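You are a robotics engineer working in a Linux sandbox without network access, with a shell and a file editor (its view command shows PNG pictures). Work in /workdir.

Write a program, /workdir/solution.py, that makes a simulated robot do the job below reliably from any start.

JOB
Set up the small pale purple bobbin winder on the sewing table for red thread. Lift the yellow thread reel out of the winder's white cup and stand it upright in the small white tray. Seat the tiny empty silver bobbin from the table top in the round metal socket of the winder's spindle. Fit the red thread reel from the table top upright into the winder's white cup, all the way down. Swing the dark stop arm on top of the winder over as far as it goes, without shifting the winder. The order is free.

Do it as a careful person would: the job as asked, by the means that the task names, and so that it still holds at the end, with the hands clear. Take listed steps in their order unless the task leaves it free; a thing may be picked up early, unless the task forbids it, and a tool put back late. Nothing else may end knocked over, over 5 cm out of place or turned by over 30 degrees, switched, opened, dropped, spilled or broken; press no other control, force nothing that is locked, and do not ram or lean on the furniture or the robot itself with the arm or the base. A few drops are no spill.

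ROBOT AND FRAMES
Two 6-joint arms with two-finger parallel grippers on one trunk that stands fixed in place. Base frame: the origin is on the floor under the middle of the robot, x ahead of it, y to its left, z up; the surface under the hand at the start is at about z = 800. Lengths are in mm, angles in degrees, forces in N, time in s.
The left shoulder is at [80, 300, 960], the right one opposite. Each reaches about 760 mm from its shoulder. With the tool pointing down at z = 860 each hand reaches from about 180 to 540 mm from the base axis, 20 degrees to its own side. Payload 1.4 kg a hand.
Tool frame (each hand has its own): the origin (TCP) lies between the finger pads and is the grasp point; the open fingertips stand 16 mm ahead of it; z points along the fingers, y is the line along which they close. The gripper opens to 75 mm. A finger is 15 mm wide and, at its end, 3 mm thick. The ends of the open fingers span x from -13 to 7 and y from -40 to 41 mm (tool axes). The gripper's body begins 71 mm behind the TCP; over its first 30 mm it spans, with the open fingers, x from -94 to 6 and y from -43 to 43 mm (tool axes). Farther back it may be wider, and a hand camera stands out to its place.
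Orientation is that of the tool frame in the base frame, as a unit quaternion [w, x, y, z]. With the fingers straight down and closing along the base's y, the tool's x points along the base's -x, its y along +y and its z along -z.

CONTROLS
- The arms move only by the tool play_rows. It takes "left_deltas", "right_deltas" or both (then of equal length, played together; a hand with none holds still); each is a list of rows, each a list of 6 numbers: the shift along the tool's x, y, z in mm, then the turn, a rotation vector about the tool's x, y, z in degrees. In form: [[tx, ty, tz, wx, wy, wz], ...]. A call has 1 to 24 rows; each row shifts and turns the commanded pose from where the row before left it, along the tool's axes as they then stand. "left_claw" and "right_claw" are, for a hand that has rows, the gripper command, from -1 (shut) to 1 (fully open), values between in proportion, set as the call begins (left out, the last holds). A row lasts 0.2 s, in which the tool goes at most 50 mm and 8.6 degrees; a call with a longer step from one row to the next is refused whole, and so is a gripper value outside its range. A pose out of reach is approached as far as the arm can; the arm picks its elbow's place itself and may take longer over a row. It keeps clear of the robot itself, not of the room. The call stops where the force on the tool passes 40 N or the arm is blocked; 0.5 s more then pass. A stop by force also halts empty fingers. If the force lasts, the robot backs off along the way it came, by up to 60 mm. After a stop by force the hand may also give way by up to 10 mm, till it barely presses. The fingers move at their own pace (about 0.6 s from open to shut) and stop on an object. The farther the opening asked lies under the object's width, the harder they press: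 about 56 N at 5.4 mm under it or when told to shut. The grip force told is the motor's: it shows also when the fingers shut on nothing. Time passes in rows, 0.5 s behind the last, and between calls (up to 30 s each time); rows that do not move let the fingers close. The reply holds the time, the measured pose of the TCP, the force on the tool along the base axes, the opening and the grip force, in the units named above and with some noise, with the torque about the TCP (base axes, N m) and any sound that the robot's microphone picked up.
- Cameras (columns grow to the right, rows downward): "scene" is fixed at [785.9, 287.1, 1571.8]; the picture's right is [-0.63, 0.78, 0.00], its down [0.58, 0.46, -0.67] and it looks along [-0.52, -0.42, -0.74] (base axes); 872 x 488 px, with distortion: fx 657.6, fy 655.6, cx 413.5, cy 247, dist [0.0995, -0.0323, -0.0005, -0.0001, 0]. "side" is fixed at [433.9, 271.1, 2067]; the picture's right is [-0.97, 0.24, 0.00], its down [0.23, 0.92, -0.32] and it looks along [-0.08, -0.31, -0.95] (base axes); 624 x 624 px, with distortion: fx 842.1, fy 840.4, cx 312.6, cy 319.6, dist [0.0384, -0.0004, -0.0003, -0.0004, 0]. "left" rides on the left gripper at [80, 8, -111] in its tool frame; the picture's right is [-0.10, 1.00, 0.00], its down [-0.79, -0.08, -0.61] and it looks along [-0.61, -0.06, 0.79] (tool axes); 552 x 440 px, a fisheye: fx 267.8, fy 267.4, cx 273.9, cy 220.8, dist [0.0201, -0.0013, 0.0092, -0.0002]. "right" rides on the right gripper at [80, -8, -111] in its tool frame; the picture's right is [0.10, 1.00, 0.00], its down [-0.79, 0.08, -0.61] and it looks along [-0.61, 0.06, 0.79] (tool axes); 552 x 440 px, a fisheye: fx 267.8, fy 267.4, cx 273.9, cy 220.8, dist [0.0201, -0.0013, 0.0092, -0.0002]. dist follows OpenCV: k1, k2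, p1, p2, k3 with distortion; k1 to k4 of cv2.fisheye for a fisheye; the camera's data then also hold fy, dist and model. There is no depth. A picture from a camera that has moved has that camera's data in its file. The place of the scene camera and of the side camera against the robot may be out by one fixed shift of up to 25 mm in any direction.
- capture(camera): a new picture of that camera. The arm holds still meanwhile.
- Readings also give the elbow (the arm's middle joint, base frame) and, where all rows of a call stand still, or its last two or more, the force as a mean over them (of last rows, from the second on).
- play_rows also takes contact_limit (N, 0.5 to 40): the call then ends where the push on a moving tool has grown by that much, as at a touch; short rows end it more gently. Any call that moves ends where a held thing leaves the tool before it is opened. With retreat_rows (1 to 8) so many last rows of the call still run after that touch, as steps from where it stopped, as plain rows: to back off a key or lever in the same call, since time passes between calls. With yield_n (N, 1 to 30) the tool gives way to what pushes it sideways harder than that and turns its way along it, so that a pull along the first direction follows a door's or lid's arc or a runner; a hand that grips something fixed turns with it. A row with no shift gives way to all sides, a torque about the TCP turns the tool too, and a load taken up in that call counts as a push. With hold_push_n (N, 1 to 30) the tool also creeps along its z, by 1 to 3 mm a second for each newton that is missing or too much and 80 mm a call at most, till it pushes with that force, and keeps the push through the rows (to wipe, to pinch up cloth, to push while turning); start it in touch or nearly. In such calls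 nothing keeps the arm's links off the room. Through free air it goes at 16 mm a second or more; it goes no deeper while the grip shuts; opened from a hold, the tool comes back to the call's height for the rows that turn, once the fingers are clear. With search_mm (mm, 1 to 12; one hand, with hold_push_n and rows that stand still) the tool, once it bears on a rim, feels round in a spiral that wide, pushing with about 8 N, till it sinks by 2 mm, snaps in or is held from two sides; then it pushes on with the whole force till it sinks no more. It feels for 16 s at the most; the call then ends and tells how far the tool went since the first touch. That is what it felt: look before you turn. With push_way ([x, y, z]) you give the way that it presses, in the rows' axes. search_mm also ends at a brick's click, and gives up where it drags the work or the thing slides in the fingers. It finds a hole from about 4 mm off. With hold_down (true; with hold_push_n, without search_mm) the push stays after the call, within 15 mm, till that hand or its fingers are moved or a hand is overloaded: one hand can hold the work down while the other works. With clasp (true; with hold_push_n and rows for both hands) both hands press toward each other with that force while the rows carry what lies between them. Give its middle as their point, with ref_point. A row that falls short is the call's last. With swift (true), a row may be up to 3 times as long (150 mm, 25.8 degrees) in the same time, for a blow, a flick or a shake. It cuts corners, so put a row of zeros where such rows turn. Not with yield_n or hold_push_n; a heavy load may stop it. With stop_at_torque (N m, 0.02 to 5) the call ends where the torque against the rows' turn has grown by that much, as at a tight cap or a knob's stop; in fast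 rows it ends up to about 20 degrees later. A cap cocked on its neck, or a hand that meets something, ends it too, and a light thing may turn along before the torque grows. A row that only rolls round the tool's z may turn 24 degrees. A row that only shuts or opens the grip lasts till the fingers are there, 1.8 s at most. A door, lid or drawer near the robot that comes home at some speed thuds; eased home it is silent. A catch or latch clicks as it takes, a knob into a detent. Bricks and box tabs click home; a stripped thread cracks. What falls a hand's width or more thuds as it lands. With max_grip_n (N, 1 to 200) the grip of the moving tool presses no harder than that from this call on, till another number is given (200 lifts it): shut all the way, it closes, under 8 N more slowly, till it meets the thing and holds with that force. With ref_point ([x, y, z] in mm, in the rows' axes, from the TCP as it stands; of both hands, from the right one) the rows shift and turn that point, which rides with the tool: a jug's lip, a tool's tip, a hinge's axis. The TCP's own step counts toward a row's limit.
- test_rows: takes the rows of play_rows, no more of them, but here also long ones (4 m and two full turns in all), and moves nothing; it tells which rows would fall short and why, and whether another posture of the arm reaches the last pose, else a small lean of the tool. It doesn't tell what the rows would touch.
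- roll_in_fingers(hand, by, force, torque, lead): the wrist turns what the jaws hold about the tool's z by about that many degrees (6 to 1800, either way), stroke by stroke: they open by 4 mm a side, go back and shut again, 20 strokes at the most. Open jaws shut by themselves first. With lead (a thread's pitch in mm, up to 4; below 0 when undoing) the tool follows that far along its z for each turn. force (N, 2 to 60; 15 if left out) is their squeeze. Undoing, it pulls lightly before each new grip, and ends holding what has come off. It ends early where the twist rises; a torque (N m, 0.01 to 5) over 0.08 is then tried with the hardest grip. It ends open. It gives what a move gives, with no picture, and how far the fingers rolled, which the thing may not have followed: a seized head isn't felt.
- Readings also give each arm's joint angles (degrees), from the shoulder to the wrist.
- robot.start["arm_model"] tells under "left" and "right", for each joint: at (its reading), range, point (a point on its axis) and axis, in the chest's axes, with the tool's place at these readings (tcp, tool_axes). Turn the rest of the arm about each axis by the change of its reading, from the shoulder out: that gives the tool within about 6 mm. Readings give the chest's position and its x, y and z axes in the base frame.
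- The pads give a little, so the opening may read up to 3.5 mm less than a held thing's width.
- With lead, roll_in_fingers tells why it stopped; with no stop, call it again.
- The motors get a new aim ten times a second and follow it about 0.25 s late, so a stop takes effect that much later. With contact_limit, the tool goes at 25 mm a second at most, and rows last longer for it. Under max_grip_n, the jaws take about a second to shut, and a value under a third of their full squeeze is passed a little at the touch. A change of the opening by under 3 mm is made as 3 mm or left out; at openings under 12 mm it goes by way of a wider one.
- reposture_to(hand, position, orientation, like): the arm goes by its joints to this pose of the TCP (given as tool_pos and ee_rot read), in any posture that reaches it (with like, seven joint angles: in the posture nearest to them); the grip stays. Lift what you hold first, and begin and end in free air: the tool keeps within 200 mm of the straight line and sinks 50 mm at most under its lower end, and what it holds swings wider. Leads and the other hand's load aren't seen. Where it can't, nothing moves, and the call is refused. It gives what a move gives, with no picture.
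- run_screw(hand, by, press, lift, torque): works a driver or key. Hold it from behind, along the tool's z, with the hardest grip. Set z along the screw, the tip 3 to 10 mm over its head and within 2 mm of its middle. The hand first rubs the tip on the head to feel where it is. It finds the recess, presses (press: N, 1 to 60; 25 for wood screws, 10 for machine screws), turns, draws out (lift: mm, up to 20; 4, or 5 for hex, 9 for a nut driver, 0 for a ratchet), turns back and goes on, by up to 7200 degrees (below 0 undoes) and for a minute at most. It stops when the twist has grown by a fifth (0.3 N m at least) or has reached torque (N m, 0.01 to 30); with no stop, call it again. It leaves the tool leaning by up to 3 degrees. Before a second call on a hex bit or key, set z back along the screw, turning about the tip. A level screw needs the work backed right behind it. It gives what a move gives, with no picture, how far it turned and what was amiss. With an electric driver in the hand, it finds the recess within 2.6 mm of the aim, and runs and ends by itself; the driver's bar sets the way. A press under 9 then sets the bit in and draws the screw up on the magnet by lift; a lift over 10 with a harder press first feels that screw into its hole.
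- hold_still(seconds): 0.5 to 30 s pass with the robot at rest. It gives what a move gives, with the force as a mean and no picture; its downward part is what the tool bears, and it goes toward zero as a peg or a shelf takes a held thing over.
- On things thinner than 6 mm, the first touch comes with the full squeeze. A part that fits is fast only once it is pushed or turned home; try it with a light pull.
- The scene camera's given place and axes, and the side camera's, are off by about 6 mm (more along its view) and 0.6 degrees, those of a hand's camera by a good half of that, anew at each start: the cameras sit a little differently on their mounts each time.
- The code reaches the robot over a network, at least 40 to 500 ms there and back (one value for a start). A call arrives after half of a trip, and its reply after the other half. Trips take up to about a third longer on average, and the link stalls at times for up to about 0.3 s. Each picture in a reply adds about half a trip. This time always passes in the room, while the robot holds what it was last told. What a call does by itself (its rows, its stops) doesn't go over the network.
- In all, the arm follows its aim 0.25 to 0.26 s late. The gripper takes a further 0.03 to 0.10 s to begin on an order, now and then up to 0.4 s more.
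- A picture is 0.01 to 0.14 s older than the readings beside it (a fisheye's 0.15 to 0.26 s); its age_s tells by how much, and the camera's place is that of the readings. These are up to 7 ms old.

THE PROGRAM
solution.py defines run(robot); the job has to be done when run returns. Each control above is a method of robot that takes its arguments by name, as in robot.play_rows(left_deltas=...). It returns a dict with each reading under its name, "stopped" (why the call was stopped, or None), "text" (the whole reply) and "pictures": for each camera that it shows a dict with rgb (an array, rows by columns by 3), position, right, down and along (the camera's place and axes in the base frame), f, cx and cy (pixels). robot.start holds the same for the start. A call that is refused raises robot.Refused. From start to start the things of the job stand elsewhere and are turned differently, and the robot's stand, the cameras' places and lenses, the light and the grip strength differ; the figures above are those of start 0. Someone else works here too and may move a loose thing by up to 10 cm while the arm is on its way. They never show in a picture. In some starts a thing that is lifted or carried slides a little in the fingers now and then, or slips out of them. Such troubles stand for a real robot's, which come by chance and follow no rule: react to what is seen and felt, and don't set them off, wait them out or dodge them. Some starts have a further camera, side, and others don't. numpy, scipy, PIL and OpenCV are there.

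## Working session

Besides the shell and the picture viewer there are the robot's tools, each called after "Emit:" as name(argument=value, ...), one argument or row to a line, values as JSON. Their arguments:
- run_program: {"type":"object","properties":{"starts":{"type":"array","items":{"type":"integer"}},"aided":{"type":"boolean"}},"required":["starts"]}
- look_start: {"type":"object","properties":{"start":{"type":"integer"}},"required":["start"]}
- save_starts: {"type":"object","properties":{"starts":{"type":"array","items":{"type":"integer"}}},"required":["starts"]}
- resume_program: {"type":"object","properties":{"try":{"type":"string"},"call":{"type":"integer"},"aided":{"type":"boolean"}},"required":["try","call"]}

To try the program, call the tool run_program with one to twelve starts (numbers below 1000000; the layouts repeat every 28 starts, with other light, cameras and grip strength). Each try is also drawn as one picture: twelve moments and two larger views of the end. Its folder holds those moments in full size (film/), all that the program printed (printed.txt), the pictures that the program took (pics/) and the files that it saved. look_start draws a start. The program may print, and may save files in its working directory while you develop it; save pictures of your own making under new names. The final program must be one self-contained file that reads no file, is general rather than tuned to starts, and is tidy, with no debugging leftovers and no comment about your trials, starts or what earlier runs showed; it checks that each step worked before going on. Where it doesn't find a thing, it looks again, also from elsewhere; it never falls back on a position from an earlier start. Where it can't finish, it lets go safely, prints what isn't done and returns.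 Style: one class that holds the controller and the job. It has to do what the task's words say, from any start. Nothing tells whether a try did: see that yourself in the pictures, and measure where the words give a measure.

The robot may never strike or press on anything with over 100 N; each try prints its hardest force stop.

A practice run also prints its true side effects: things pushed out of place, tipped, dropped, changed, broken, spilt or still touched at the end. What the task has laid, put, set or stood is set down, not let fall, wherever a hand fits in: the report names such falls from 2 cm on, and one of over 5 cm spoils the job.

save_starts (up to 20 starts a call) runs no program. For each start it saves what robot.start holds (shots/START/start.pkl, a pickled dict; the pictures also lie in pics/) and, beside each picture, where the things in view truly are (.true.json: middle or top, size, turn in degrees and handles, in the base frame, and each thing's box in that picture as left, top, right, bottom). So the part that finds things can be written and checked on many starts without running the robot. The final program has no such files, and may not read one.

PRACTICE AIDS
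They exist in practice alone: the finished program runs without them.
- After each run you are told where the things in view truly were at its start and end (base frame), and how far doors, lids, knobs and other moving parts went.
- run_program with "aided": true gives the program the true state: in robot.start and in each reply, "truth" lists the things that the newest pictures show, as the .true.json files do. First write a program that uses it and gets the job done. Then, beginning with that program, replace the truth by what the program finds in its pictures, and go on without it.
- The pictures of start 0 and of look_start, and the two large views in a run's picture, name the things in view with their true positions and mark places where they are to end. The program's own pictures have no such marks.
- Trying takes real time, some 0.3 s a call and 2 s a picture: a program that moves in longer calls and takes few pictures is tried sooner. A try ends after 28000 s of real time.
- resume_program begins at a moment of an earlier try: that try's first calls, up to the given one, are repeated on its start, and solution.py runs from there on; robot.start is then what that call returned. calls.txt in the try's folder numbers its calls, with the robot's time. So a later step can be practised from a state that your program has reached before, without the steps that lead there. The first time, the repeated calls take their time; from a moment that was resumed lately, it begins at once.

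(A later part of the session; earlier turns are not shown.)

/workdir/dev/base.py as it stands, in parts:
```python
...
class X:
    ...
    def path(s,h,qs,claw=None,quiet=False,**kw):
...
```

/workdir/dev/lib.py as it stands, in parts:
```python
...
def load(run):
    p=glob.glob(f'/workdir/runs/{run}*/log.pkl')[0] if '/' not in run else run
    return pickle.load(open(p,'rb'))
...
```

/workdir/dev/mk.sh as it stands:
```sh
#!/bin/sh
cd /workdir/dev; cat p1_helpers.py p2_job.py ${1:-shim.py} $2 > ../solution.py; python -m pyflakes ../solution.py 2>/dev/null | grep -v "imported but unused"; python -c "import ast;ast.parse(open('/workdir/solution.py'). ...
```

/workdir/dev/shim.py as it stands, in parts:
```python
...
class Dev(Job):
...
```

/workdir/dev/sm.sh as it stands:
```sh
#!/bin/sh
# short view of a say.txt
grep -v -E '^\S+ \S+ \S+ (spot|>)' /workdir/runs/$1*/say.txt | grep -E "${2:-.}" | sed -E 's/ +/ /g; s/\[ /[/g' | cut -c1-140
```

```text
truly, at the start (base frame, mm): thread reel middle [590.0, -35.0, 883.0], turned 90.0 degrees; bobbin tray top [420.0, -110.0, 803.0], turned 90.0 degrees; empty bobbin middle [501.0, 119.0, 806.0], turned -109.0 degrees; winder spindle top [590.0, -110.0, 858.0], turned -90.0 degrees; thread reel middle [521.0, -369.0, 828.0], turned 120.0 degrees; winder reel cup top [590.0, -35.0, 855.0], turned -90.0 degrees; bobbin winder stop arm middle [580.0, -153.0, 867.0], turned to 0.0 degrees (shut 0.0, open 25.0); sewing machine power switch middle [535.0, 190.0, 832.0], turned to -0.0 degrees (shut 0.0, open 24.0); wound bobbin middle [575.0, 350.0, 866.0], turned 90.0 degrees; bobbin winder power switch middle [520.0, -145.0, 829.0], turned to -0.0 degrees (shut 0.0, open 24.0); bobbin tray middle [420.0, -110.0, 807.0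], turned 90.0 degrees; sewing machine stitch dial middle [590.0, 210.0, 940.0], turned to -60.0 degrees (shut -60.0, open 60.0); sewing machine middle [642.0, 378.0, 953.0], turned -90.0 degrees; sewing machine speed dial middle [590.0, 205.0, 1040.0], turned to -60.0 degrees (shut -60.0, open 60.0); bobbin winder spindle middle [590.0, -110.0, 858.0], turned to -0.0 degrees (shut 0.0, open 360.0); sewing machine start key middle [598.0, 480.0, 975.0], slid to -0.0 (shut 0.0, open 3.0)
truly, at the end (base frame, mm): thread reel middle [423.0, -108.0, 832.0], turned 91.0 degrees; bobbin tray top [421.0, -110.0, 803.0], turned 90.0 degrees; empty bobbin middle [590.0, -109.0, 864.0], turned -127.0 degrees; winder spindle top [590.0, -110.0, 858.0], turned -99.0 degrees; thread reel middle [590.0, -36.0, 883.0], turned 155.0 degrees; winder reel cup top [590.0, -35.0, 855.0], turned -90.0 degrees; bobbin winder stop arm middle [583.0, -141.0, 867.0], turned to 25.0 degrees (shut 0.0, open 25.0); bobbin tray middle [421.0, -110.0, 807.0], turned 90.0 degrees; bobbin winder power switch middle [520.0, -145.0, 829.0], turned to -0.0 degrees (shut 0.0, open 24.0); sewing machine start key middle [598.0, 480.0, 975.0], slid to -0.0 (shut 0.0, open 3.0); wound bobbin middle [575.0, 350.0, 866.0], turned 90.0 degrees; bobbin winder spindle middle [590.0, -110.0, 858.0], turned to -9.4 degrees (shut 0.0, open 360.0); bobbin winder middle [580.0, -90.0, 834.0], turned -90.0 degrees; sewing machine needle bar middle [638.0, 480.0, 917.0], slid to -0.0 (shut 0.0, open 18.0); sewing machine power switch middle [535.0, 190.0, 832.0], turned to -0.0 degrees (shut 0.0, open 24.0); sewing machine stitch dial middle [590.0, 210.0, 940.0], turned to -60.0 degrees (shut -60.0, open 60.0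)
truly, parts that move: bobbin winder stop arm turns from 0 (shut) to 25 (open) degrees: 0 at the start, 0 to 25 on the way, 25 at the end; sewing machine power switch turns from 0 (shut) to 24 (open) degrees: -0 at the start, -0 to -0 on the way, -0 at the end; bobbin winder power switch turns from 0 (shut) to 24 (open) degrees: -0 at the start, -0 to -0 on the way, -0 at the end; sewing machine stitch dial turns from -60 (shut) to 60 (open) degrees: -60 at the start, -60 to -60 on the way, -60 at the end; sewing machine speed dial turns from -60 (shut) to 60 (open) degrees: -60 at the start, -60 to -60 on the way, -60 at the end; bobbin winder spindle turns from 0 (shut) to 360 (open) degrees: -0 at the start, -9.5 to -0 on the way, -9.4 at the end; sewing machine start key slides from 0 (shut) to 3 (open) mm: -0 at the start, -0 to -0 on the way, -0 at the end; sewing machine needle bar slides from 0 (shut) to 18 (open) mm: -0 at the start, -0 to -0 on the way, -0 at the end

start 110: the program ran to its end; ended at 239 s after 197 calls; force stops 0; side effects: none; picture: runs/029_start110/film.png
truly, at the start (base frame, mm): thread reel middle [590.0, -35.0, 883.0], turned 90.0 degrees; bobbin tray top [420.0, -110.0, 803.0], turned 90.0 degrees; empty bobbin middle [460.0, 63.0, 806.0], turned -135.0 degrees; winder spindle top [590.0, -110.0, 858.0], turned -90.0 degrees; thread reel middle [390.0, -297.0, 828.0], turned -85.0 degrees; winder reel cup top [590.0, -35.0, 855.0], turned -90.0 degrees; bobbin winder stop arm middle [580.0, -153.0, 867.0], turned to 0.0 degrees (shut 0.0, open 25.0); sewing machine power switch middle [535.0, 190.0, 832.0], turned to -0.0 degrees (shut 0.0, open 24.0); wound bobbin middle [575.0, 350.0, 866.0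], turned 90.0 degrees; bobbin winder power switch middle [520.0, -145.0, 829.0], turned to -0.0 degrees (shut 0.0, open 24.0); bobbin tray middle [420.0, -110.0, 807.0], turned 90.0 degrees; sewing machine stitch dial middle [590.0, 210.0, 940.0], turned to -60.0 degrees (shut -60.0, open 60.0); sewing machine middle [642.0, 378.0, 953.0], turned -90.0 degrees; sewing machine speed dial middle [590.0, 205.0, 1040.0], turned to -60.0 degrees (shut -60.0, open 60.0); bobbin winder spindle middle [590.0, -110.0, 858.0], turned to -0.0 degrees (shut 0.0, open 360.0); sewing machine start key middle [598.0, 480.0, 975.0], slid to -0.0 (shut 0.0, open 3.0)
truly, at the end (base frame, mm): thread reel middle [421.0, -108.0, 832.0], turned 92.0 degrees; bobbin tray top [420.0, -110.0, 803.0], turned 90.0 degrees; empty bobbin middle [591.0, -110.0, 864.0], turned -157.0 degrees; winder spindle top [590.0, -110.0, 858.0], turned -92.0 degrees; thread reel middle [588.0, -34.0, 883.0], turned -59.0 degrees; winder reel cup top [590.0, -35.0, 855.0], turned -90.0 degrees; bobbin winder stop arm middle [583.0, -141.0, 867.0], turned to 25.0 degrees (shut 0.0, open 25.0); bobbin tray middle [420.0, -110.0, 807.0], turned 90.0 degrees; bobbin winder power switch middle [520.0, -145.0, 829.0], turned to -0.0 degrees (shut 0.0, open 24.0); sewing machine start key middle [598.0, 480.0, 975.0], slid to -0.0 (shut 0.0, open 3.0); wound bobbin middle [575.0, 350.0, 866.0], turned 90.0 degrees; bobbin winder spindle middle [590.0, -110.0, 858.0], turned to -2.2 degrees (shut 0.0, open 360.0); bobbin winder middle [580.0, -90.0, 834.0], turned -90.0 degrees; sewing machine needle bar middle [638.0, 480.0, 917.0], slid to -0.0 (shut 0.0, open 18.0); sewing machine power switch middle [535.0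, 190.0, 832.0], turned to -0.0 degrees (shut 0.0, open 24.0); sewing machine middle [642.0, 378.0, 953.0], turned -90.0 degrees
truly, parts that move: bobbin winder stop arm turns from 0 (shut) to 25 (open) degrees: 0 at the start, 0 to 25 on the way, 25 at the end; sewing machine power switch turns from 0 (shut) to 24 (open) degrees: -0 at the start, -0 to -0 on the way, -0 at the end; bobbin winder power switch turns from 0 (shut) to 24 (open) degrees: -0 at the start, -0 to -0 on the way, -0 at the end; sewing machine stitch dial turns from -60 (shut) to 60 (open) degrees: -60 at the start, -60 to -60 on the way, -60 at the end; sewing machine speed dial turns from -60 (shut) to 60 (open) degrees: -60 at the start, -60 to -60 on the way, -60 at the end; bobbin winder spindle turns from 0 (shut) to 360 (open) degrees: -0 at the start, -3.9 to -0 on the way, -2.2 at the end; sewing machine start key slides from 0 (shut) to 3 (open) mm: -0 at the start, -0 to -0 on the way, -0 at the end; sewing machine needle bar slides from 0 (shut) to 18 (open) mm: -0 at the start, -0 to -0 on the way, -0 at the end

start 111: the program ran to its end; ended at 1947 s after 1443 calls; force stops 2, the hardest at 40 N; side effects: none; picture: runs/029_start111/film.png
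truly, at the start (base frame, mm): thread reel middle [590.0, -35.0, 883.0], turned 90.0 degrees; bobbin tray top [420.0, -110.0, 803.0], turned 90.0 degrees; empty bobbin middle [547.0, 45.0, 806.0], turned -93.0 degrees; winder spindle top [590.0, -110.0, 858.0], turned -90.0 degrees; thread reel middle [512.0, -254.0, 828.0], turned -147.0 degrees; winder reel cup top [590.0, -35.0, 855.0], turned -90.0 degrees; bobbin winder stop arm middle [580.0, -153.0, 867.0], turned to 0.0 degrees (shut 0.0, open 25.0); sewing machine power switch middle [535.0, 190.0, 832.0], turned to -0.0 degrees (shut 0.0, open 24.0); wound bobbin middle [575.0, 350.0, 866.0], turned 90.0 degrees; bobbin winder power switch middle [520.0, -145.0, 829.0], turned to -0.0 degrees (shut 0.0, open 24.0); bobbin tray middle [420.0, -110.0, 807.0], turned 90.0 degrees; sewing machine stitch dial middle [590.0, 210.0, 940.0], turned to -60.0 degrees (shut -60.0, open 60.0); sewing machine middle [642.0, 378.0, 953.0], turned -90.0 degrees; sewing machine speed dial middle [590.0, 205.0, 1040.0], turned to -60.0 degrees (shut -60.0, open 60.0); bobbin winder spindle middle [590.0, -110.0, 858.0], turned to -0.0 degrees (shut 0.0, open 360.0); sewing machine start key middle [598.0, 480.0, 975.0], slid to -0.0 (shut 0.0, open 3.0)
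truly, at the end (base frame, mm): thread reel middle [432.0, -113.0, 832.0], turned 94.0 degrees; bobbin tray top [422.0, -109.0, 803.0], turned 90.0 degrees; empty bobbin middle [621.0, 108.0, 806.0], turned -92.0 degrees; winder spindle top [590.0, -110.0, 858.0], turned -90.0 degrees; thread reel middle [588.0, -36.0, 883.0], turned -126.0 degrees; winder reel cup top [590.0, -35.0, 855.0], turned -90.0 degrees; bobbin winder stop arm middle [583.0, -141.0, 867.0], turned to 25.0 degrees (shut 0.0, open 25.0); bobbin tray middle [422.0, -109.0, 807.0], turned 90.0 degrees; bobbin winder power switch middle [520.0, -145.0, 829.0], turned to -0.0 degrees (shut 0.0, open 24.0); sewing machine start key middle [600.0, 477.0, 975.0], slid to -0.0 (shut 0.0, open 3.0); wound bobbin middle [581.0, 347.0, 866.0], turned 92.0 degrees; bobbin winder spindle middle [590.0, -110.0, 858.0], turned to 0.0 degrees (shut 0.0, open 360.0); sewing machine needle bar middle [640.0, 478.0, 917.0], slid to -0.0 (shut 0.0, open 18.0); bobbin winder middle [580.0, -90.0, 834.0], turned -90.0 degrees; sewing machine middle [648.0, 377.0, 953.0], turned -88.0 degrees; sewing machine presser foot middle [656.0, 519.0, 911.0], slid to 9.0 (shut 0.0, open 12.0)
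truly, parts that move: bobbin winder stop arm turns from 0 (shut) to 25 (open) degrees: 0 at the start, 0 to 25 on the way, 25 at the end; sewing machine power switch turns from 0 (shut) to 24 (open) degrees: -0 at the start, -0 to -0 on the way, -0 at the end; bobbin winder power switch turns from 0 (shut) to 24 (open) degrees: -0 at the start, -0 to -0 on the way, -0 at the end; sewing machine stitch dial turns from -60 (shut) to 60 (open) degrees: -60 at the start, -60 to -60 on the way, -60 at the end; sewing machine speed dial turns from -60 (shut) to 60 (open) degrees: -60 at the start, -60 to -59.8 on the way, -60 at the end; bobbin winder spindle turns from 0 (shut) to 360 (open) degrees: -0 at the start, -0 to -0 on the way, 0 at the end; sewing machine start key slides from 0 (shut) to 3 (open) mm: -0 at the start, -0 to -0 on the way, -0 at the end; sewing machine needle bar slides from 0 (shut) to 18 (open) mm: -0 at the start, -0 to -0 on the way, -0 at the end
Not done: the empty bobbin is not seated in the spindle's socket
```

View /workdir/runs/029_start111/film.png

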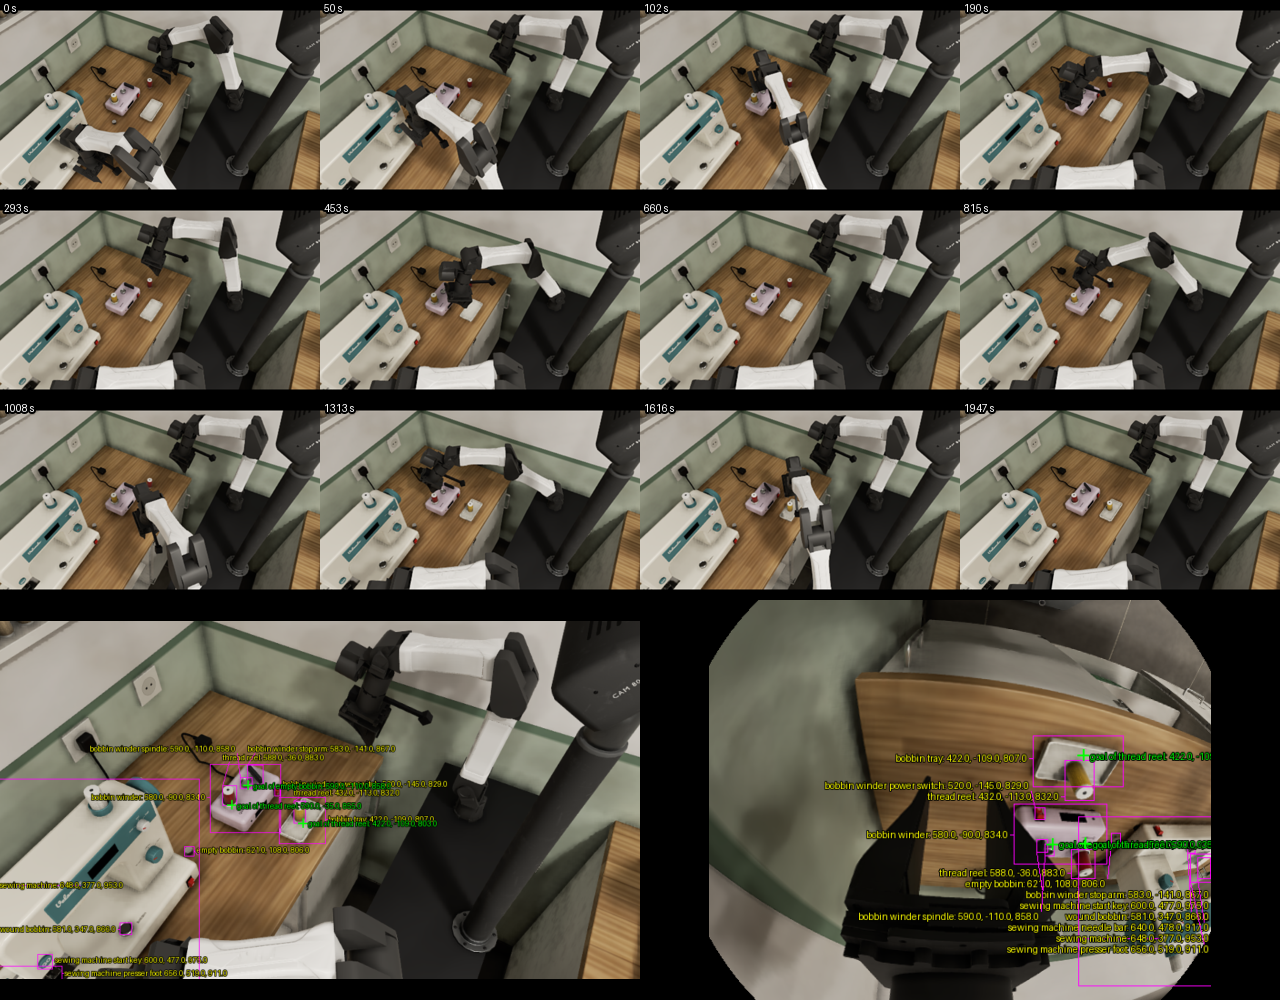

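```bash
cd /workdir/runs/029_start111; ls; ls film | head -20; ls pics | wc -l; head -30 calls.txt | cut -c1-200; grep -n -i -E "stop|block" calls.txt | head -20 | cut -c1-250; cat /workdir/dev/shim.py
```

```text
calls.txt
film
film.png
pics
printed.txt
solution.py
00_0s.png
01_50s.png
02_102s.png
03_190s.png
04_293s.png
05_453s.png
06_660s.png
07_815s.png
08_1008s.png
09_1313s.png
10_1616s.png
11_1947s.png
834
1 3.2 s play_rows
2 5.7 s play_rows
3 6.5 s play_rows
4 6.6 s capture
5 7.5 s play_rows
6 7.6 s capture
7 10.2 s play_rows
8 11.0 s play_rows
9 11.1 s capture
10 13.5 s play_rows
11 14.3 s play_rows
12 14.4 s capture
13 16.7 s play_rows
14 17.5 s play_rows
15 17.6 s capture
16 20.6 s play_rows
17 21.4 s play_rows
18 21.5 s capture
19 26.6 s play_rows
20 30.1 s play_rows
21 30.9 s play_rows
22 31.0 s capture
23 31.9 s play_rows
24 32.0 s capture
25 36.6 s play_rows
26 37.4 s play_rows
27 37.5 s capture
28 42.3 s play_rows
29 45.1 s play_rows
30 45.9 s play_rows


import pickle, time, traceback
np.set_printoptions(precision=1, suppress=True, linewidth=200)
LAST = [None]; _fit = fit_outline
def fit_outline(*a, **k):
    r = _fit(*a, **k); LAST[0] = (round(float(r[1]), 2), r[2]); return r
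class Spy:
    def __init__(s, robot):
        s.r = robot; s.start = robot.start; s.Refused = robot.Refused; s.job = None; s.calls = []; s.n = 0
    def __getattr__(s, k):
        f = getattr(s.r, k)
        def g(**kw):
            r = f(**kw); s.n += 1
            if k == 'play_rows' and r['stopped']: s.job.say('STOPPED', r['stopped'], force=True)
            if k == 'play_rows' and 'heard' in r['text'].lower() + str(r.keys()): s.job.say('SOUND', [l for l in r['text'].split('\n') if 'heard' in l.lower()])
            if k == 'play_rows' and 'out of reach' in r['text']: s.job.say('SHORT', force=True)
            s.last = r
            return r
        return g
def traced(name, force=False):
    def f(s, *a, **k):
        s.say('>', name, *[x for x in a if isinstance(x, (str, float, int))]); r = getattr(Job, name)(s, *a, **k)
        s.say('<', name, *[x for x in a if isinstance(x, str)], r, force=force and r is False); return r
    return f
class Dev(Job):
    def __init__(s, robot):
        spy = Spy(robot); spy.job = s; s.log = []; s.moves = []; s.lines = []; s.truth = None
        super().__init__(spy)
    def say(s, *a, force=False):
        line = ' '.join(str(np.round(x, 2)) if isinstance(x, (float, np.floating)) else str(x) for x in a)
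        s.lines.append(f"[{s.robot.n} v{len(s.log) - 1} t{s.reading['t']:.0f}] " + line)
        if force: print(s.lines[-1])
    def picture(s):
        p = super().picture(); s.truth = s.robot.last.get('truth')
        s.log.append(dict(p=dict(p), side=s.hand.side, q=s.angles(), tool=s.tool(), mount=s.hand.mount, gain=s.hand.gain, width=s.width(), truth=s.truth,
                          places=dict(s.places), held=s.held, grip=s.grip, n=s.robot.n, force=s.reading[s.hand.side + '_force']))
        return p
    def follow(s, path, learn=True):
        q0 = s.angles(); tr = np.c_[s.hand.sag, s.hand.friction]; a0 = s.hand.aim
        ok = super().follow(path, learn)
        s.moves.append(dict(q0=q0, path=np.array(path), q=s.angles(), aim=s.hand.aim, aim0=a0, trail=tr, learn=learn, side=s.hand.side, force=s.reading[s.hand.side + '_force'], n=s.robot.n))
        return ok
    def settle(s, target, *a, **k):
        n = len(s.moves); ok = super().settle(target, *a, **k)
        if not ok or len(s.moves) - n > 5: s.say('settle', len(s.moves) - n, step_between(target, s.tool()), ok)
        return ok
    def true(s, name):
        T = s.truth or []; cup = [t for t in T if t['name'] == 'winder reel cup' and 'top' in t]
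        if cup: s.origin = np.array(cup[0]['top']) - CUP
        me = apply(inverse(s.places[LOADS[name].holder]), (s.tool() @ s.grip if s.held == name else s.places[name])[:3, 3]) - LOADS[name].seat
        c = [t for t in T if t['name'] == {'bobbin': 'empty bobbin'}.get(name, 'thread reel') and 'centre' in t]
        if not c or not hasattr(s, 'origin') or name == 'yellow': return f'me {me}'
        t = min(c, key=lambda t: np.linalg.norm(t['centre'][:2] - s.origin[:2] - LOADS[name].seat[:2] - me[:2]))
        return f"me {me} true {np.r_[t['centre'][:2], t['foot_top_z'][0]] - s.origin - LOADS[name].seat} tilt {t['tilt']}"
    def track(s, view, name, *a):
        old = s.places[name]; ok = super().track(view, name, *a)
        s.say('track', name, ok, s.places[name][:3, 3], step_between(old, s.places[name])[:3], s.fit, 'lean %.0f' % lean_of(s.places[name]) if name in LOADS else '', s.true(s.held) if s.held else '')
        return ok
    def track_held(s, view, far):
        old = s.grip; ok = super().track_held(view, far); T = s.tool(); a = inverse(T @ old) @ T @ s.grip
        s.say('held', s.held, 'w', s.width(), step_between(np.eye(4), a)[[0, 2, 4]], s.fit, 'tip', apply(inverse(s.grip), TIP), ok); return ok
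    def spot(s, view, name, fallen=True):
        f = super().spot(view, name, fallen); s.say('spot', name, *([f.frame[:3, 3], 'lean %.0f' % lean_of(f.frame), float(f.share), f.count, round(f.distance)] if f.count else ['none'])); return f
    def plan(s, name, *a):
        r = super().plan(name, *a); s.say('plan', name, s.hand.side, (round(bearing(r[0][:3, 0])), round(180 - lean_of(r[1].tool))) if r else None); return r
    def resting_place(s, name, grasp, near, anyhow):
        r = super().resting_place(name, grasp, near, anyhow)
        s.say('resting', name, anyhow, 'angle %.0f' % (180 - lean_of(grasp.tool)), *([middle_of(name, r), 'lean %.0f' % lean_of(r)] if r is not None else [None])); return r
    def find_top(s, name):
        super().find_top(name); s.say('top', name, s.places[name][:3, 2], [(t['centre'], t['tilt'], t['yaw']) for t in s.truth or [] if t['name'] == 'thread reel' and np.linalg.norm(t['centre'] - middle_of(name, s.places[name])) < 40])
    def lever_angle(s, view):
        a = super().lever_angle(view)
        t = [t for t in s.truth or [] if 'stop arm' in t['name']]
        s.say('lever', a, apply(inverse(s.places['winder']), apply(s.tool(), TIP)), s.reading[s.hand.side + '_force'], {k: v for k, v in t[0].items() if k == 'now'} if t else '')
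        return a
    def calibrate(s):
        r = super().calibrate(); s.say('cal', r, s.hand.told['rest'] - s.hand.arm['rest'], s.wall); return r
    pick = traced('pick', True); put = traced('put', True); inspect = traced('inspect', True); find = traced('find', True); fetch = traced('fetch')
    free_hand = traced('free_hand'); move_out = traced('move_out'); swing_lever = traced('swing_lever'); release = traced('release')
    @property
    def fit(s): return LAST[0]
    def save(s):
        pickle.dump(dict(log=s.log, moves=s.moves, hands={k: vars(h) for k, h in s.hands.items()}, room=s.room, wall=s.wall, bare=s.bare), open('log.pkl', 'wb'))
        open('say.txt', 'w').write('\n'.join(s.lines) + '\n')
def run(robot):
    j = Dev(robot)
    try: j.run()
    finally: j.save()
```

```bash
cd /workdir/dev; cat f_short.py; cat lib.py; cat f_fetch.py
```

```text
_run = Dev.run
def run2(s):
    r = s.robot.play_rows(left_deltas=[[0, 0, 0, 0, 0, 20]] * 7)
    print([k for k in r if not k.startswith(('left_', 'right_'))], r['stopped'], [l for l in r['text'].split('\n') if 'short' in l])
    r = s.robot.play_rows(left_deltas=[[0, 0, 0, 0, 0, -20]] * 6 + [[0] * 6] * 3); s.reading = r; s.hand.aim = s.angles(); print(s.hand.aim)
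    _run(s)
Dev.run = run2
import pickle, sys
for f in ('p1_helpers','p2_job'): exec(open(f'/workdir/dev/{f}.py').read())
np.set_printoptions(precision=2, suppress=True, linewidth=200)
import glob
def load(run):
    p=glob.glob(f'/workdir/runs/{run}*/log.pkl')[0] if '/' not in run else run
    return pickle.load(open(p,'rb'))
def view(L,i,cover=True):
    l=L['log'][i]; H=L['hands'][l['side']]; T=forward(H['arm'],l['q'])[0]
    V=view_of(l['p'],T@H['mount'],H['gain'])
    if cover: V=covered(V,[apply(T,s) for s in gripper_solids(l['width'])])
    return V,T,l
def crop(V,centre,half=60,k=5,marks=(),hid=True,gamma=1.0):
    c=project(V,np.array(centre,float)) if len(centre)==3 else np.array(centre)
    x0,y0=int(c[0])-half,int(c[1])-half
    im=np.clip(255*(np.clip(V['rgb'],0,255)/255)**gamma,0,255).astype(np.uint8)[...,::-1].copy()
    M=np.array([[k,0,-k*x0+ (k-1)/2],[0,k,-k*y0+(k-1)/2]],float)
    o=cv2.warpAffine(im,M,(2*half*k,2*half*k),flags=cv2.INTER_CUBIC)
    if hid:
        h=cv2.warpAffine(V['hidden'],M,(2*half*k,2*half*k),flags=cv2.INTER_NEAREST)
        o[cv2.morphologyEx(h,cv2.MORPH_GRADIENT,np.ones((2,2)))>0]=(255,0,255)
    for px,col in marks:
        for p in np.atleast_2d(px):
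            if len(p)==0: continue
            q=M@np.r_[p,1]; cv2.circle(o,(int(round(q[0])),int(round(q[1]))),1,col,-1)
    return o
def outl(V,name,frame,col=(0,255,0)):
    o=KINDS[name][0] if isinstance(name,str) else name
    return (lay_out(V,o,frame)[1],col)
def sheet(ims,cols=3,name='m.png'):
    h=max(i.shape[0] for i in ims); w=max(i.shape[1] for i in ims)
    ims=[cv2.copyMakeBorder(i,0,h-i.shape[0]+2,0,w-i.shape[1]+2,cv2.BORDER_CONSTANT) for i in ims]
    while len(ims)%cols: ims.append(0*ims[0])
    cv2.imwrite('/workdir/dev/'+name,np.vstack([np.hstack(ims[i:i+cols]) for i in range(0,len(ims),cols)]))


_plan = Dev.plan; USED = []
def plan(s, name, *a):
    if name == 'bobbin' and not USED:
        USED.append(1); return None
    return _plan(s, name, *a)
Dev.plan = plan
```

```bash
cd /workdir/dev; cat > f_cut.py <<'E'

_say = Dev.say
class Cut(Exception): pass
def say(s, *a, **k):
    _say(s, *a, **k)
    if s.robot.n > 190: raise Cut
Dev.say = say
_r = run
def run(robot):
    try: _r(robot)
    except Cut: pass
E
./mk.sh shim.py f_cut.py
```

```text
(no output)
```

Emit:
run_program(
  starts=[111],
  aided=true,
)

```text
start 111: the program ran to its end; ended at 195 s after 176 calls; force stops 0; side effects: none; picture: runs/030_start111/film.png
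truly, at the start (base frame, mm): thread reel middle [590.0, -35.0, 883.0], turned 90.0 degrees; bobbin tray top [420.0, -110.0, 803.0], turned 90.0 degrees; empty bobbin middle [547.0, 45.0, 806.0], turned -93.0 degrees; winder spindle top [590.0, -110.0, 858.0], turned -90.0 degrees; thread reel middle [512.0, -254.0, 828.0], turned -147.0 degrees; winder reel cup top [590.0, -35.0, 855.0], turned -90.0 degrees; bobbin winder stop arm middle [580.0, -153.0, 867.0], turned to 0.0 degrees (shut 0.0, open 25.0); sewing machine power switch middle [535.0, 190.0, 832.0], turned to -0.0 degrees (shut 0.0, open 24.0); wound bobbin middle [575.0, 350.0, 866.0], turned 90.0 degrees; bobbin winder power switch middle [520.0, -145.0, 829.0], turned to -0.0 degrees (shut 0.0, open 24.0); bobbin tray middle [420.0, -110.0, 807.0], turned 90.0 degrees; sewing machine stitch dial middle [590.0, 210.0, 940.0], turned to -60.0 degrees (shut -60.0, open 60.0); sewing machine middle [642.0, 378.0, 953.0], turned -90.0 degrees; sewing machine speed dial middle [590.0, 205.0, 1040.0], turned to -60.0 degrees (shut -60.0, open 60.0); bobbin winder spindle middle [590.0, -110.0, 858.0], turned to -0.0 degrees (shut 0.0, open 360.0); sewing machine start key middle [598.0, 480.0, 975.0], slid to -0.0 (shut 0.0, open 3.0)
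truly, at the end (base frame, mm): thread reel middle [423.0, -107.0, 832.0], turned 92.0 degrees; bobbin tray top [420.0, -110.0, 803.0], turned 90.0 degrees; empty bobbin middle [590.0, -110.0, 864.0], turned -54.0 degrees; winder spindle top [590.0, -110.0, 858.0], turned -93.0 degrees; thread reel middle [588.0, -36.0, 883.0], turned -127.0 degrees; winder reel cup top [590.0, -35.0, 855.0], turned -90.0 degrees; bobbin winder stop arm middle [583.0, -141.0, 867.0], turned to 25.0 degrees (shut 0.0, open 25.0); bobbin tray middle [420.0, -110.0, 807.0], turned 90.0 degrees; bobbin winder power switch middle [520.0, -145.0, 829.0], turned to -0.0 degrees (shut 0.0, open 24.0); wound bobbin middle [575.0, 350.0, 866.0], turned 90.0 degrees; sewing machine start key middle [598.0, 480.0, 975.0], slid to -0.0 (shut 0.0, open 3.0); bobbin winder spindle middle [590.0, -110.0, 858.0], turned to -3.1 degrees (shut 0.0, open 360.0); bobbin winder middle [580.0, -90.0, 834.0], turned -90.0 degrees; sewing machine needle bar middle [638.0, 480.0, 917.0], slid to -0.0 (shut 0.0, open 18.0); sewing machine power switch middle [535.0, 190.0, 832.0], turned to -0.0 degrees (shut 0.0, open 24.0); sewing machine stitch dial middle [590.0, 210.0, 940.0], turned to -60.0 degrees (shut -60.0, open 60.0)
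truly, parts that move: bobbin winder stop arm turns from 0 (shut) to 25 (open) degrees: 0 at the start, 0 to 25 on the way, 25 at the end; sewing machine power switch turns from 0 (shut) to 24 (open) degrees: -0 at the start, -0 to -0 on the way, -0 at the end; bobbin winder power switch turns from 0 (shut) to 24 (open) degrees: -0 at the start, -0 to -0 on the way, -0 at the end; sewing machine stitch dial turns from -60 (shut) to 60 (open) degrees: -60 at the start, -60 to -60 on the way, -60 at the end; sewing machine speed dial turns from -60 (shut) to 60 (open) degrees: -60 at the start, -60 to -60 on the way, -60 at the end; bobbin winder spindle turns from 0 (shut) to 360 (open) degrees: -0 at the start, -5.6 to -0 on the way, -3.1 at the end; sewing machine start key slides from 0 (shut) to 3 (open) mm: -0 at the start, -0 to -0 on the way, -0 at the end; sewing machine needle bar slides from 0 (shut) to 18 (open) mm: -0 at the start, -0 to -0 on the way, -0 at the end
```

```bash
cd /workdir/runs/029_start111; ls pics | head -60 | tr '\n' ' '; cat pics/$(ls pics | grep json | sed -n 8p); echo; python - <<'E'
import json,glob,os
for f in sorted(glob.glob('pics/*.json'))[:62]:
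    j=json.load(open(f)); print(os.path.basename(f),[round(x) for x in j['position']],[round(x,2) for x in j['along']])
E
sed -n 19,75p calls.txt | tr '\n' ';'; cd /workdir/dev; ./sm.sh 030 | head -30
```

```text
000_left.json 000_left.png 000_right.json 000_right.png 000_scene.json 000_scene.png 000_side.json 000_side.png 005_right.json 005_right.png 007_right.json 007_right.png 011_right.json 011_right.png 014_right.json 014_right.png 018_right.json 018_right.png 021_right.json 021_right.png 026_right.json 026_right.png 029_right.json 029_right.png 033_right.json 033_right.png 038_left.json 038_left.png 040_left.json 040_left.png 044_left.json 044_left.png 048_left.json 048_left.png 052_left.json 052_left.png 056_left.json 056_left.png 059_left.json 059_left.png 063_left.json 063_left.png 067_left.json 067_left.png 071_left.json 071_left.png 074_left.json 074_left.png 078_left.json 078_left.png 086_left.json 086_left.png 094_left.json 094_left.png 098_right.json 098_right.png 1001_right.json 1001_right.png 1005_right.json 1005_right.png {"position": [342.2, -166.1, 1088.0], "right": [-0.5336, 0.8454, -0.0243], "down": [0.5036, 0.3407, 0.794], "along": [0.6795, 0.4115, -0.6074], "f": 267.8, "cx": 273.9, "cy": 220.8, "fy": 267.4, "dist": [0.0201, -0.0013, 0.0092, -0.0002], "model": "fisheye", "age_s": 0.211}
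000_left.json [318, 306, 996] [0.62, -0.07, -0.78]
000_right.json [317, -310, 994] [0.61, 0.05, -0.79]
000_scene.json [47, 555, 1822] [0.31, -0.54, -0.78]
000_side.json [295, -12, 1699] [0.22, -0.01, -0.97]
005_right.json [256, -309, 1062] [0.79, 0.05, -0.61]
007_right.json [256, -309, 1062] [0.79, 0.05, -0.61]
011_right.json [326, -237, 1087] [0.75, 0.26, -0.61]
014_right.json [342, -166, 1088] [0.68, 0.41, -0.61]
018_right.json [314, -84, 1086] [0.55, 0.58, -0.61]
021_right.json [381, -178, 992] [0.87, 0.42, -0.25]
026_right.json [407, 79, 890] [0.97, -0.2, -0.13]
029_right.json [407, 79, 890] [0.97, -0.2, -0.13]
033_right.json [434, -36, 994] [0.76, 0.59, -0.26]
038_left.json [252, 308, 1062] [0.79, -0.05, -0.61]
040_left.json [252, 308, 1062] [0.79, -0.05, -0.61]
044_left.json [325, 238, 1088] [0.75, -0.26, -0.6]
048_left.json [343, 164, 1088] [0.68, -0.41, -0.61]
052_left.json [313, 81, 1088] [0.55, -0.58, -0.61]
056_left.json [381, 178, 992] [0.87, -0.42, -0.25]
059_left.json [214, 181, 1062] [0.57, -0.56, -0.6]
063_left.json [227, 113, 1022] [0.55, -0.74, -0.38]
067_left.json [324, 14, 1022] [0.57, -0.73, -0.37]
071_left.json [220, 330, 1062] [0.74, 0.04, -0.68]
074_left.json [220, 330, 1062] [0.74, 0.04, -0.68]
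078_left.json [435, 10, 1003] [0.73, -0.65, -0.19]
086_left.json [490, 57, 896] [0.97, 0.24, -0.09]
094_left.json [482, 62, 870] [0.97, 0.24, -0.07]
098_right.json [227, -307, 1082] [0.75, 0.03, -0.66]
1001_right.json [467, -99, 940] [0.85, 0.47, -0.23]
1005_right.json [468, -98, 961] [0.85, 0.47, -0.22]
1008_right.json [304, -175, 911] [0.84, 0.49, -0.23]
1011_right.json [304, -176, 893] [0.83, 0.5, -0.24]
1014_right.json [304, -175, 889] [0.83, 0.5, -0.25]
101_right.json [441, -37, 997] [0.77, 0.59, -0.25]
1020_right.json [307, -174, 994] [0.83, 0.5, -0.26]
1025_right.json [374, -272, 930] [0.96, 0.15, -0.23]
1028_right.json [377, -274, 881] [0.96, 0.14, -0.23]
1030_right.json [377, -274, 881] [0.96, 0.14, -0.23]
1034_right.json [377, -275, 906] [0.96, 0.14, -0.23]
1037_right.json [471, -100, 982] [0.85, 0.47, -0.22]
1043_right.json [472, -97, 961] [0.85, 0.47, -0.25]
1046_right.json [472, -97, 946] [0.84, 0.47, -0.28]
1052_right.json [474, -97, 986] [0.84, 0.47, -0.27]
1057_right.json [421, -143, 969] [0.95, -0.16, -0.26]
105_left.json [198, 389, 1076] [0.71, 0.35, -0.61]
1061_right.json [423, -144, 925] [0.95, -0.17, -0.26]
1064_right.json [424, -137, 925] [0.95, -0.16, -0.25]
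1067_right.json [427, -132, 925] [0.96, -0.15, -0.25]
1070_right.json [427, -126, 924] [0.96, -0.14, -0.25]
1073_right.json [428, -123, 924] [0.96, -0.13, -0.24]
1076_right.json [428, -121, 924] [0.96, -0.13, -0.24]
1079_right.json [428, -120, 924] [0.96, -0.13, -0.24]
1084_right.json [451, -193, 995] [0.92, 0.3, -0.26]
1087_right.json [308, -174, 992] [0.83, 0.49, -0.27]
108_left.json [262, 309, 1059] [0.83, -0.05, -0.55]
1090_right.json [475, -98, 998] [0.84, 0.47, -0.25]
1093_right.json [453, -192, 991] [0.91, 0.31, -0.27]
1095_right.json [453, -192, 991] [0.91, 0.31, -0.27]
1098_right.json [259, -306, 1061] [0.81, 0.04, -0.58]
1101_right.json [327, -193, 992] [0.87, 0.41, -0.27]
1104_right.json [328, -234, 1086] [0.77, 0.25, -0.58]
1107_right.json [341, -195, 992] [0.88, 0.39, -0.26]
19 26.6 s play_rows;20 30.1 s play_rows;21 30.9 s play_rows;22 31.0 s capture;23 31.9 s play_rows;24 32.0 s capture;25 36.6 s play_rows;26 37.4 s play_rows;27 37.5 s capture;28 42.3 s play_rows;29 45.1 s play_rows;30 45.9 s play_rows;31 46.0 s capture;32 46.9 s play_rows;33 47.0 s capture;34 49.6 s play_rows;35 50.4 s play_rows;36 50.5 s capture;37 54.8 s play_rows;38 55.6 s play_rows;39 55.7 s capture;40 60.5 s play_rows;41 61.3 s play_rows;42 61.4 s capture;43 66.6 s play_rows;44 67.4 s play_rows;45 67.5 s capture;46 70.7 s play_rows;47 71.5 s play_rows;48 71.6 s capture;49 74.0 s play_rows;50 74.8 s play_rows;51 74.8 s capture;52 82.0 s play_rows;53 82.8 s play_rows;54 82.9 s capture;55 89.8 s play_rows;56 90.6 s play_rows;57 90.7 s capture;58 96.2 s play_rows;59 96.3 s capture;60 101.2 s play_rows;61 102.0 s play_rows;62 102.1 s capture;63 104.3 s play_rows;64 108.6 s play_rows;65 109.6 s play_rows;66 110.6 s play_rows;67 111.7 s play_rows;68 112.5 s play_rows;69 112.5 s capture;70 114.5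 s play_rows;71 115.9 s play_rows;72 116.9 s play_rows;73 117.9 s play_rows;74 118.9 s play_rows;75 119.7 s play_rows;[18 v5 t22] cal True [0. -0. 0.2 1. -0.9 -0.9] -434.0
[18 v5 t22] < free_hand None
[18 v5 t22] plan bobbin right (-14, 44)
[22 v6 t31] track bobbin True [547.1 46.2 802.3] [2.9 -2. 2.3] (0.9, 60) lean 0 
[26 v7 t35] track bobbin True [547.9 45.7 802.8] [0.5 -0.4 0.7] (0.97, 65) lean 0 
[33 v8 t42] track bobbin True [548.3 45.9 803.7] [0.9 -0.1 1.1] (1.0, 67) lean 0 
[35 v9 t42] track bobbin True [548.3 45.9 803.7] [1.1 -0.1 0.5] (1.0, 67) lean 0 
[37 v9 t46] < pick bobbin True
[39 v10 t47] held bobbin w 18.5 [0.1 0.9 -0.5] (0.9, 43) tip [-1.4 0. 5.1] True
[42 v11 t52] held bobbin w 18.5 [-0.1 -0.5 -1.3] (0.83, 40) tip [-1.2 -0. 5.6] True
[42 v11 t52] track winder True [579.1 -84.8 800.9] [1.8 2.7 0.9] (0.76, 154) me [-1.7 -3.2 32.5] true [-2. -2. 32.] tilt 10
[46 v12 t56] track winder True [577.3 -84.9 801.8] [-1.8 -0.1 0.9] (0.88, 172) me [0.6 -0.8 9.7] true [0. -1. 10.] tilt 12
[53 v12 t63] settle 7 [-0.3 -0.5 -0.2 -0.2 -0.1 0.1] True
[55 v13 t64] track winder True [577.1 -84.6 802.7] [-0.1 0.3 0.9] (0.9, 176) me [-0.9 -1.1 9.9] true [-2. -1. 10.] tilt 12
[58 v14 t66] track winder True [576.7 -84.8 801.5] [-0.5 -0.2 -1.2] (0.9, 167) me [-0.1 -0.6 3.4] true [-1. -1. 3.] tilt 12
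[61 v15 t68] track winder True [577. -84.9 801.3] [0.3 -0.1 -0.2] (0.9, 165) me [1.8 0.1 0.8] true [1. 0. 0.] tilt 13
[64 v15 t74] < release None
[64 v15 t74] < put bobbin True
[67 v16 t76] track winder True [578. -84.8 802.2] [1.1 0.1 0.9] (0.85, 153) 
[67 v16 t76] track bobbin True [588.1 -105.3 860.2] [0.2 -0.1 0.1] (0.97, 35) lean 2 
[67 v16 t76] < inspect bobbin True
[67 v16 t76] < free_hand None
[67 v16 t76] plan yellow right (27, 38)
[73 v17 t83] track yellow True [586.4 -31.7 858. ] [-1.3 1.9 2.7] (0.98, 45) lean 0 
[76 v18 t86] track yellow True [584.7 -30.7 856.9] [-2.2 0.7 -0.5] (0.67, 32) lean 0 
[82 v19 t92] track yellow True [584.6 -30.8 857.8] [-1.5 -0.1 1. ] (0.73, 35) lean 0 
[84 v19 t95] < pick yellow True
[86 v20 t96] held yellow w 25.6 [0.2 2.3 -1.7] (0.68, 34) tip [-0.6 -0. 28.8] True
[89 v21 t100] held yellow w 25.6 [0.4 -0.9 1.2] (0.2, 12) tip [-1.6 -0. 29.7] True
[89 v21 t100] track tray True [418.4 -104.3 798.9] [0.5 1.6 -0.2] (1.0, 53) me [0.8 -0.7 29.2]
```

```bash
cd /workdir/runs/029_start111; python - <<'E'
import cv2,numpy as np
n=['021_right','026_right','033_right','056_left','067_left','078_left','086_left','094_left','101_right']
ims=[]
for k in n:
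    i=cv2.imread(f'pics/{k}.png'); cv2.putText(i,k,(5,20),0,0.7,(0,255,255),2); ims.append(i)
cv2.imwrite('/workdir/dev/m.png',np.vstack([np.hstack(ims[i:i+3]) for i in (0,3,6)]))
E
python - <<'E'
import json,glob,os,re
fs=sorted(glob.glob('/workdir/runs/029_start111/pics/*.json'),key=lambda f:int(os.path.basename(f).split('_')[0]))
for f in fs[26:80]:
    j=json.load(open(f)); print(os.path.basename(f)[:-5],[round(x) for x in j['position']],end='; ')
E
```

```text
094_left [482, 62, 870]; 098_right [227, -307, 1082]; 101_right [441, -37, 997]; 105_left [198, 389, 1076]; 108_left [262, 309, 1059]; 112_left [335, 236, 1085]; 115_left [351, 160, 1085]; 119_left [379, 190, 995]; 127_left [480, 61, 897]; 134_left [483, 62, 871]; 138_right [228, -307, 1082]; 142_right [257, -307, 1061]; 145_right [433, -201, 992]; 148_right [330, -234, 1086]; 152_right [434, -38, 994]; 155_left [196, 388, 1078]; 159_left [264, 309, 1060]; 162_left [335, 236, 1088]; 165_left [352, 162, 1087]; 169_left [378, 192, 994]; 174_left [480, 58, 892]; 182_left [482, 62, 868]; 185_right [228, -306, 1081]; 189_right [256, -307, 1062]; 192_right [329, -236, 1086]; 195_right [432, -35, 993]; 199_left [197, 388, 1076]; 202_left [263, 309, 1058]; 205_left [336, 234, 1086]; 208_left [353, 161, 1086]; 212_left [377, 192, 993]; 219_left [481, 58, 893]; 227_left [484, 62, 869]; 230_right [228, -307, 1082]; 233_right [256, -308, 1062]; 237_right [330, -236, 1086]; 240_right [346, -163, 1085]; 243_right [289, -137, 993]; 246_left [195, 388, 1076]; 250_left [262, 309, 1060]; 253_left [335, 236, 1086]; 256_left [353, 161, 1088]; 259_left [379, 194, 992]; 265_left [482, 58, 892]; 272_left [483, 62, 870]; 277_right [465, -160, 995]; 281_right [465, -160, 954]; 284_right [462, -158, 922]; 288_right [462, -158, 920]; 291_right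 [257, -306, 1063]; 295_right [458, -167, 993]; 298_right [330, -233, 1087]; 301_right [346, -163, 1086]; 304_right [316, -81, 1087]; 
```

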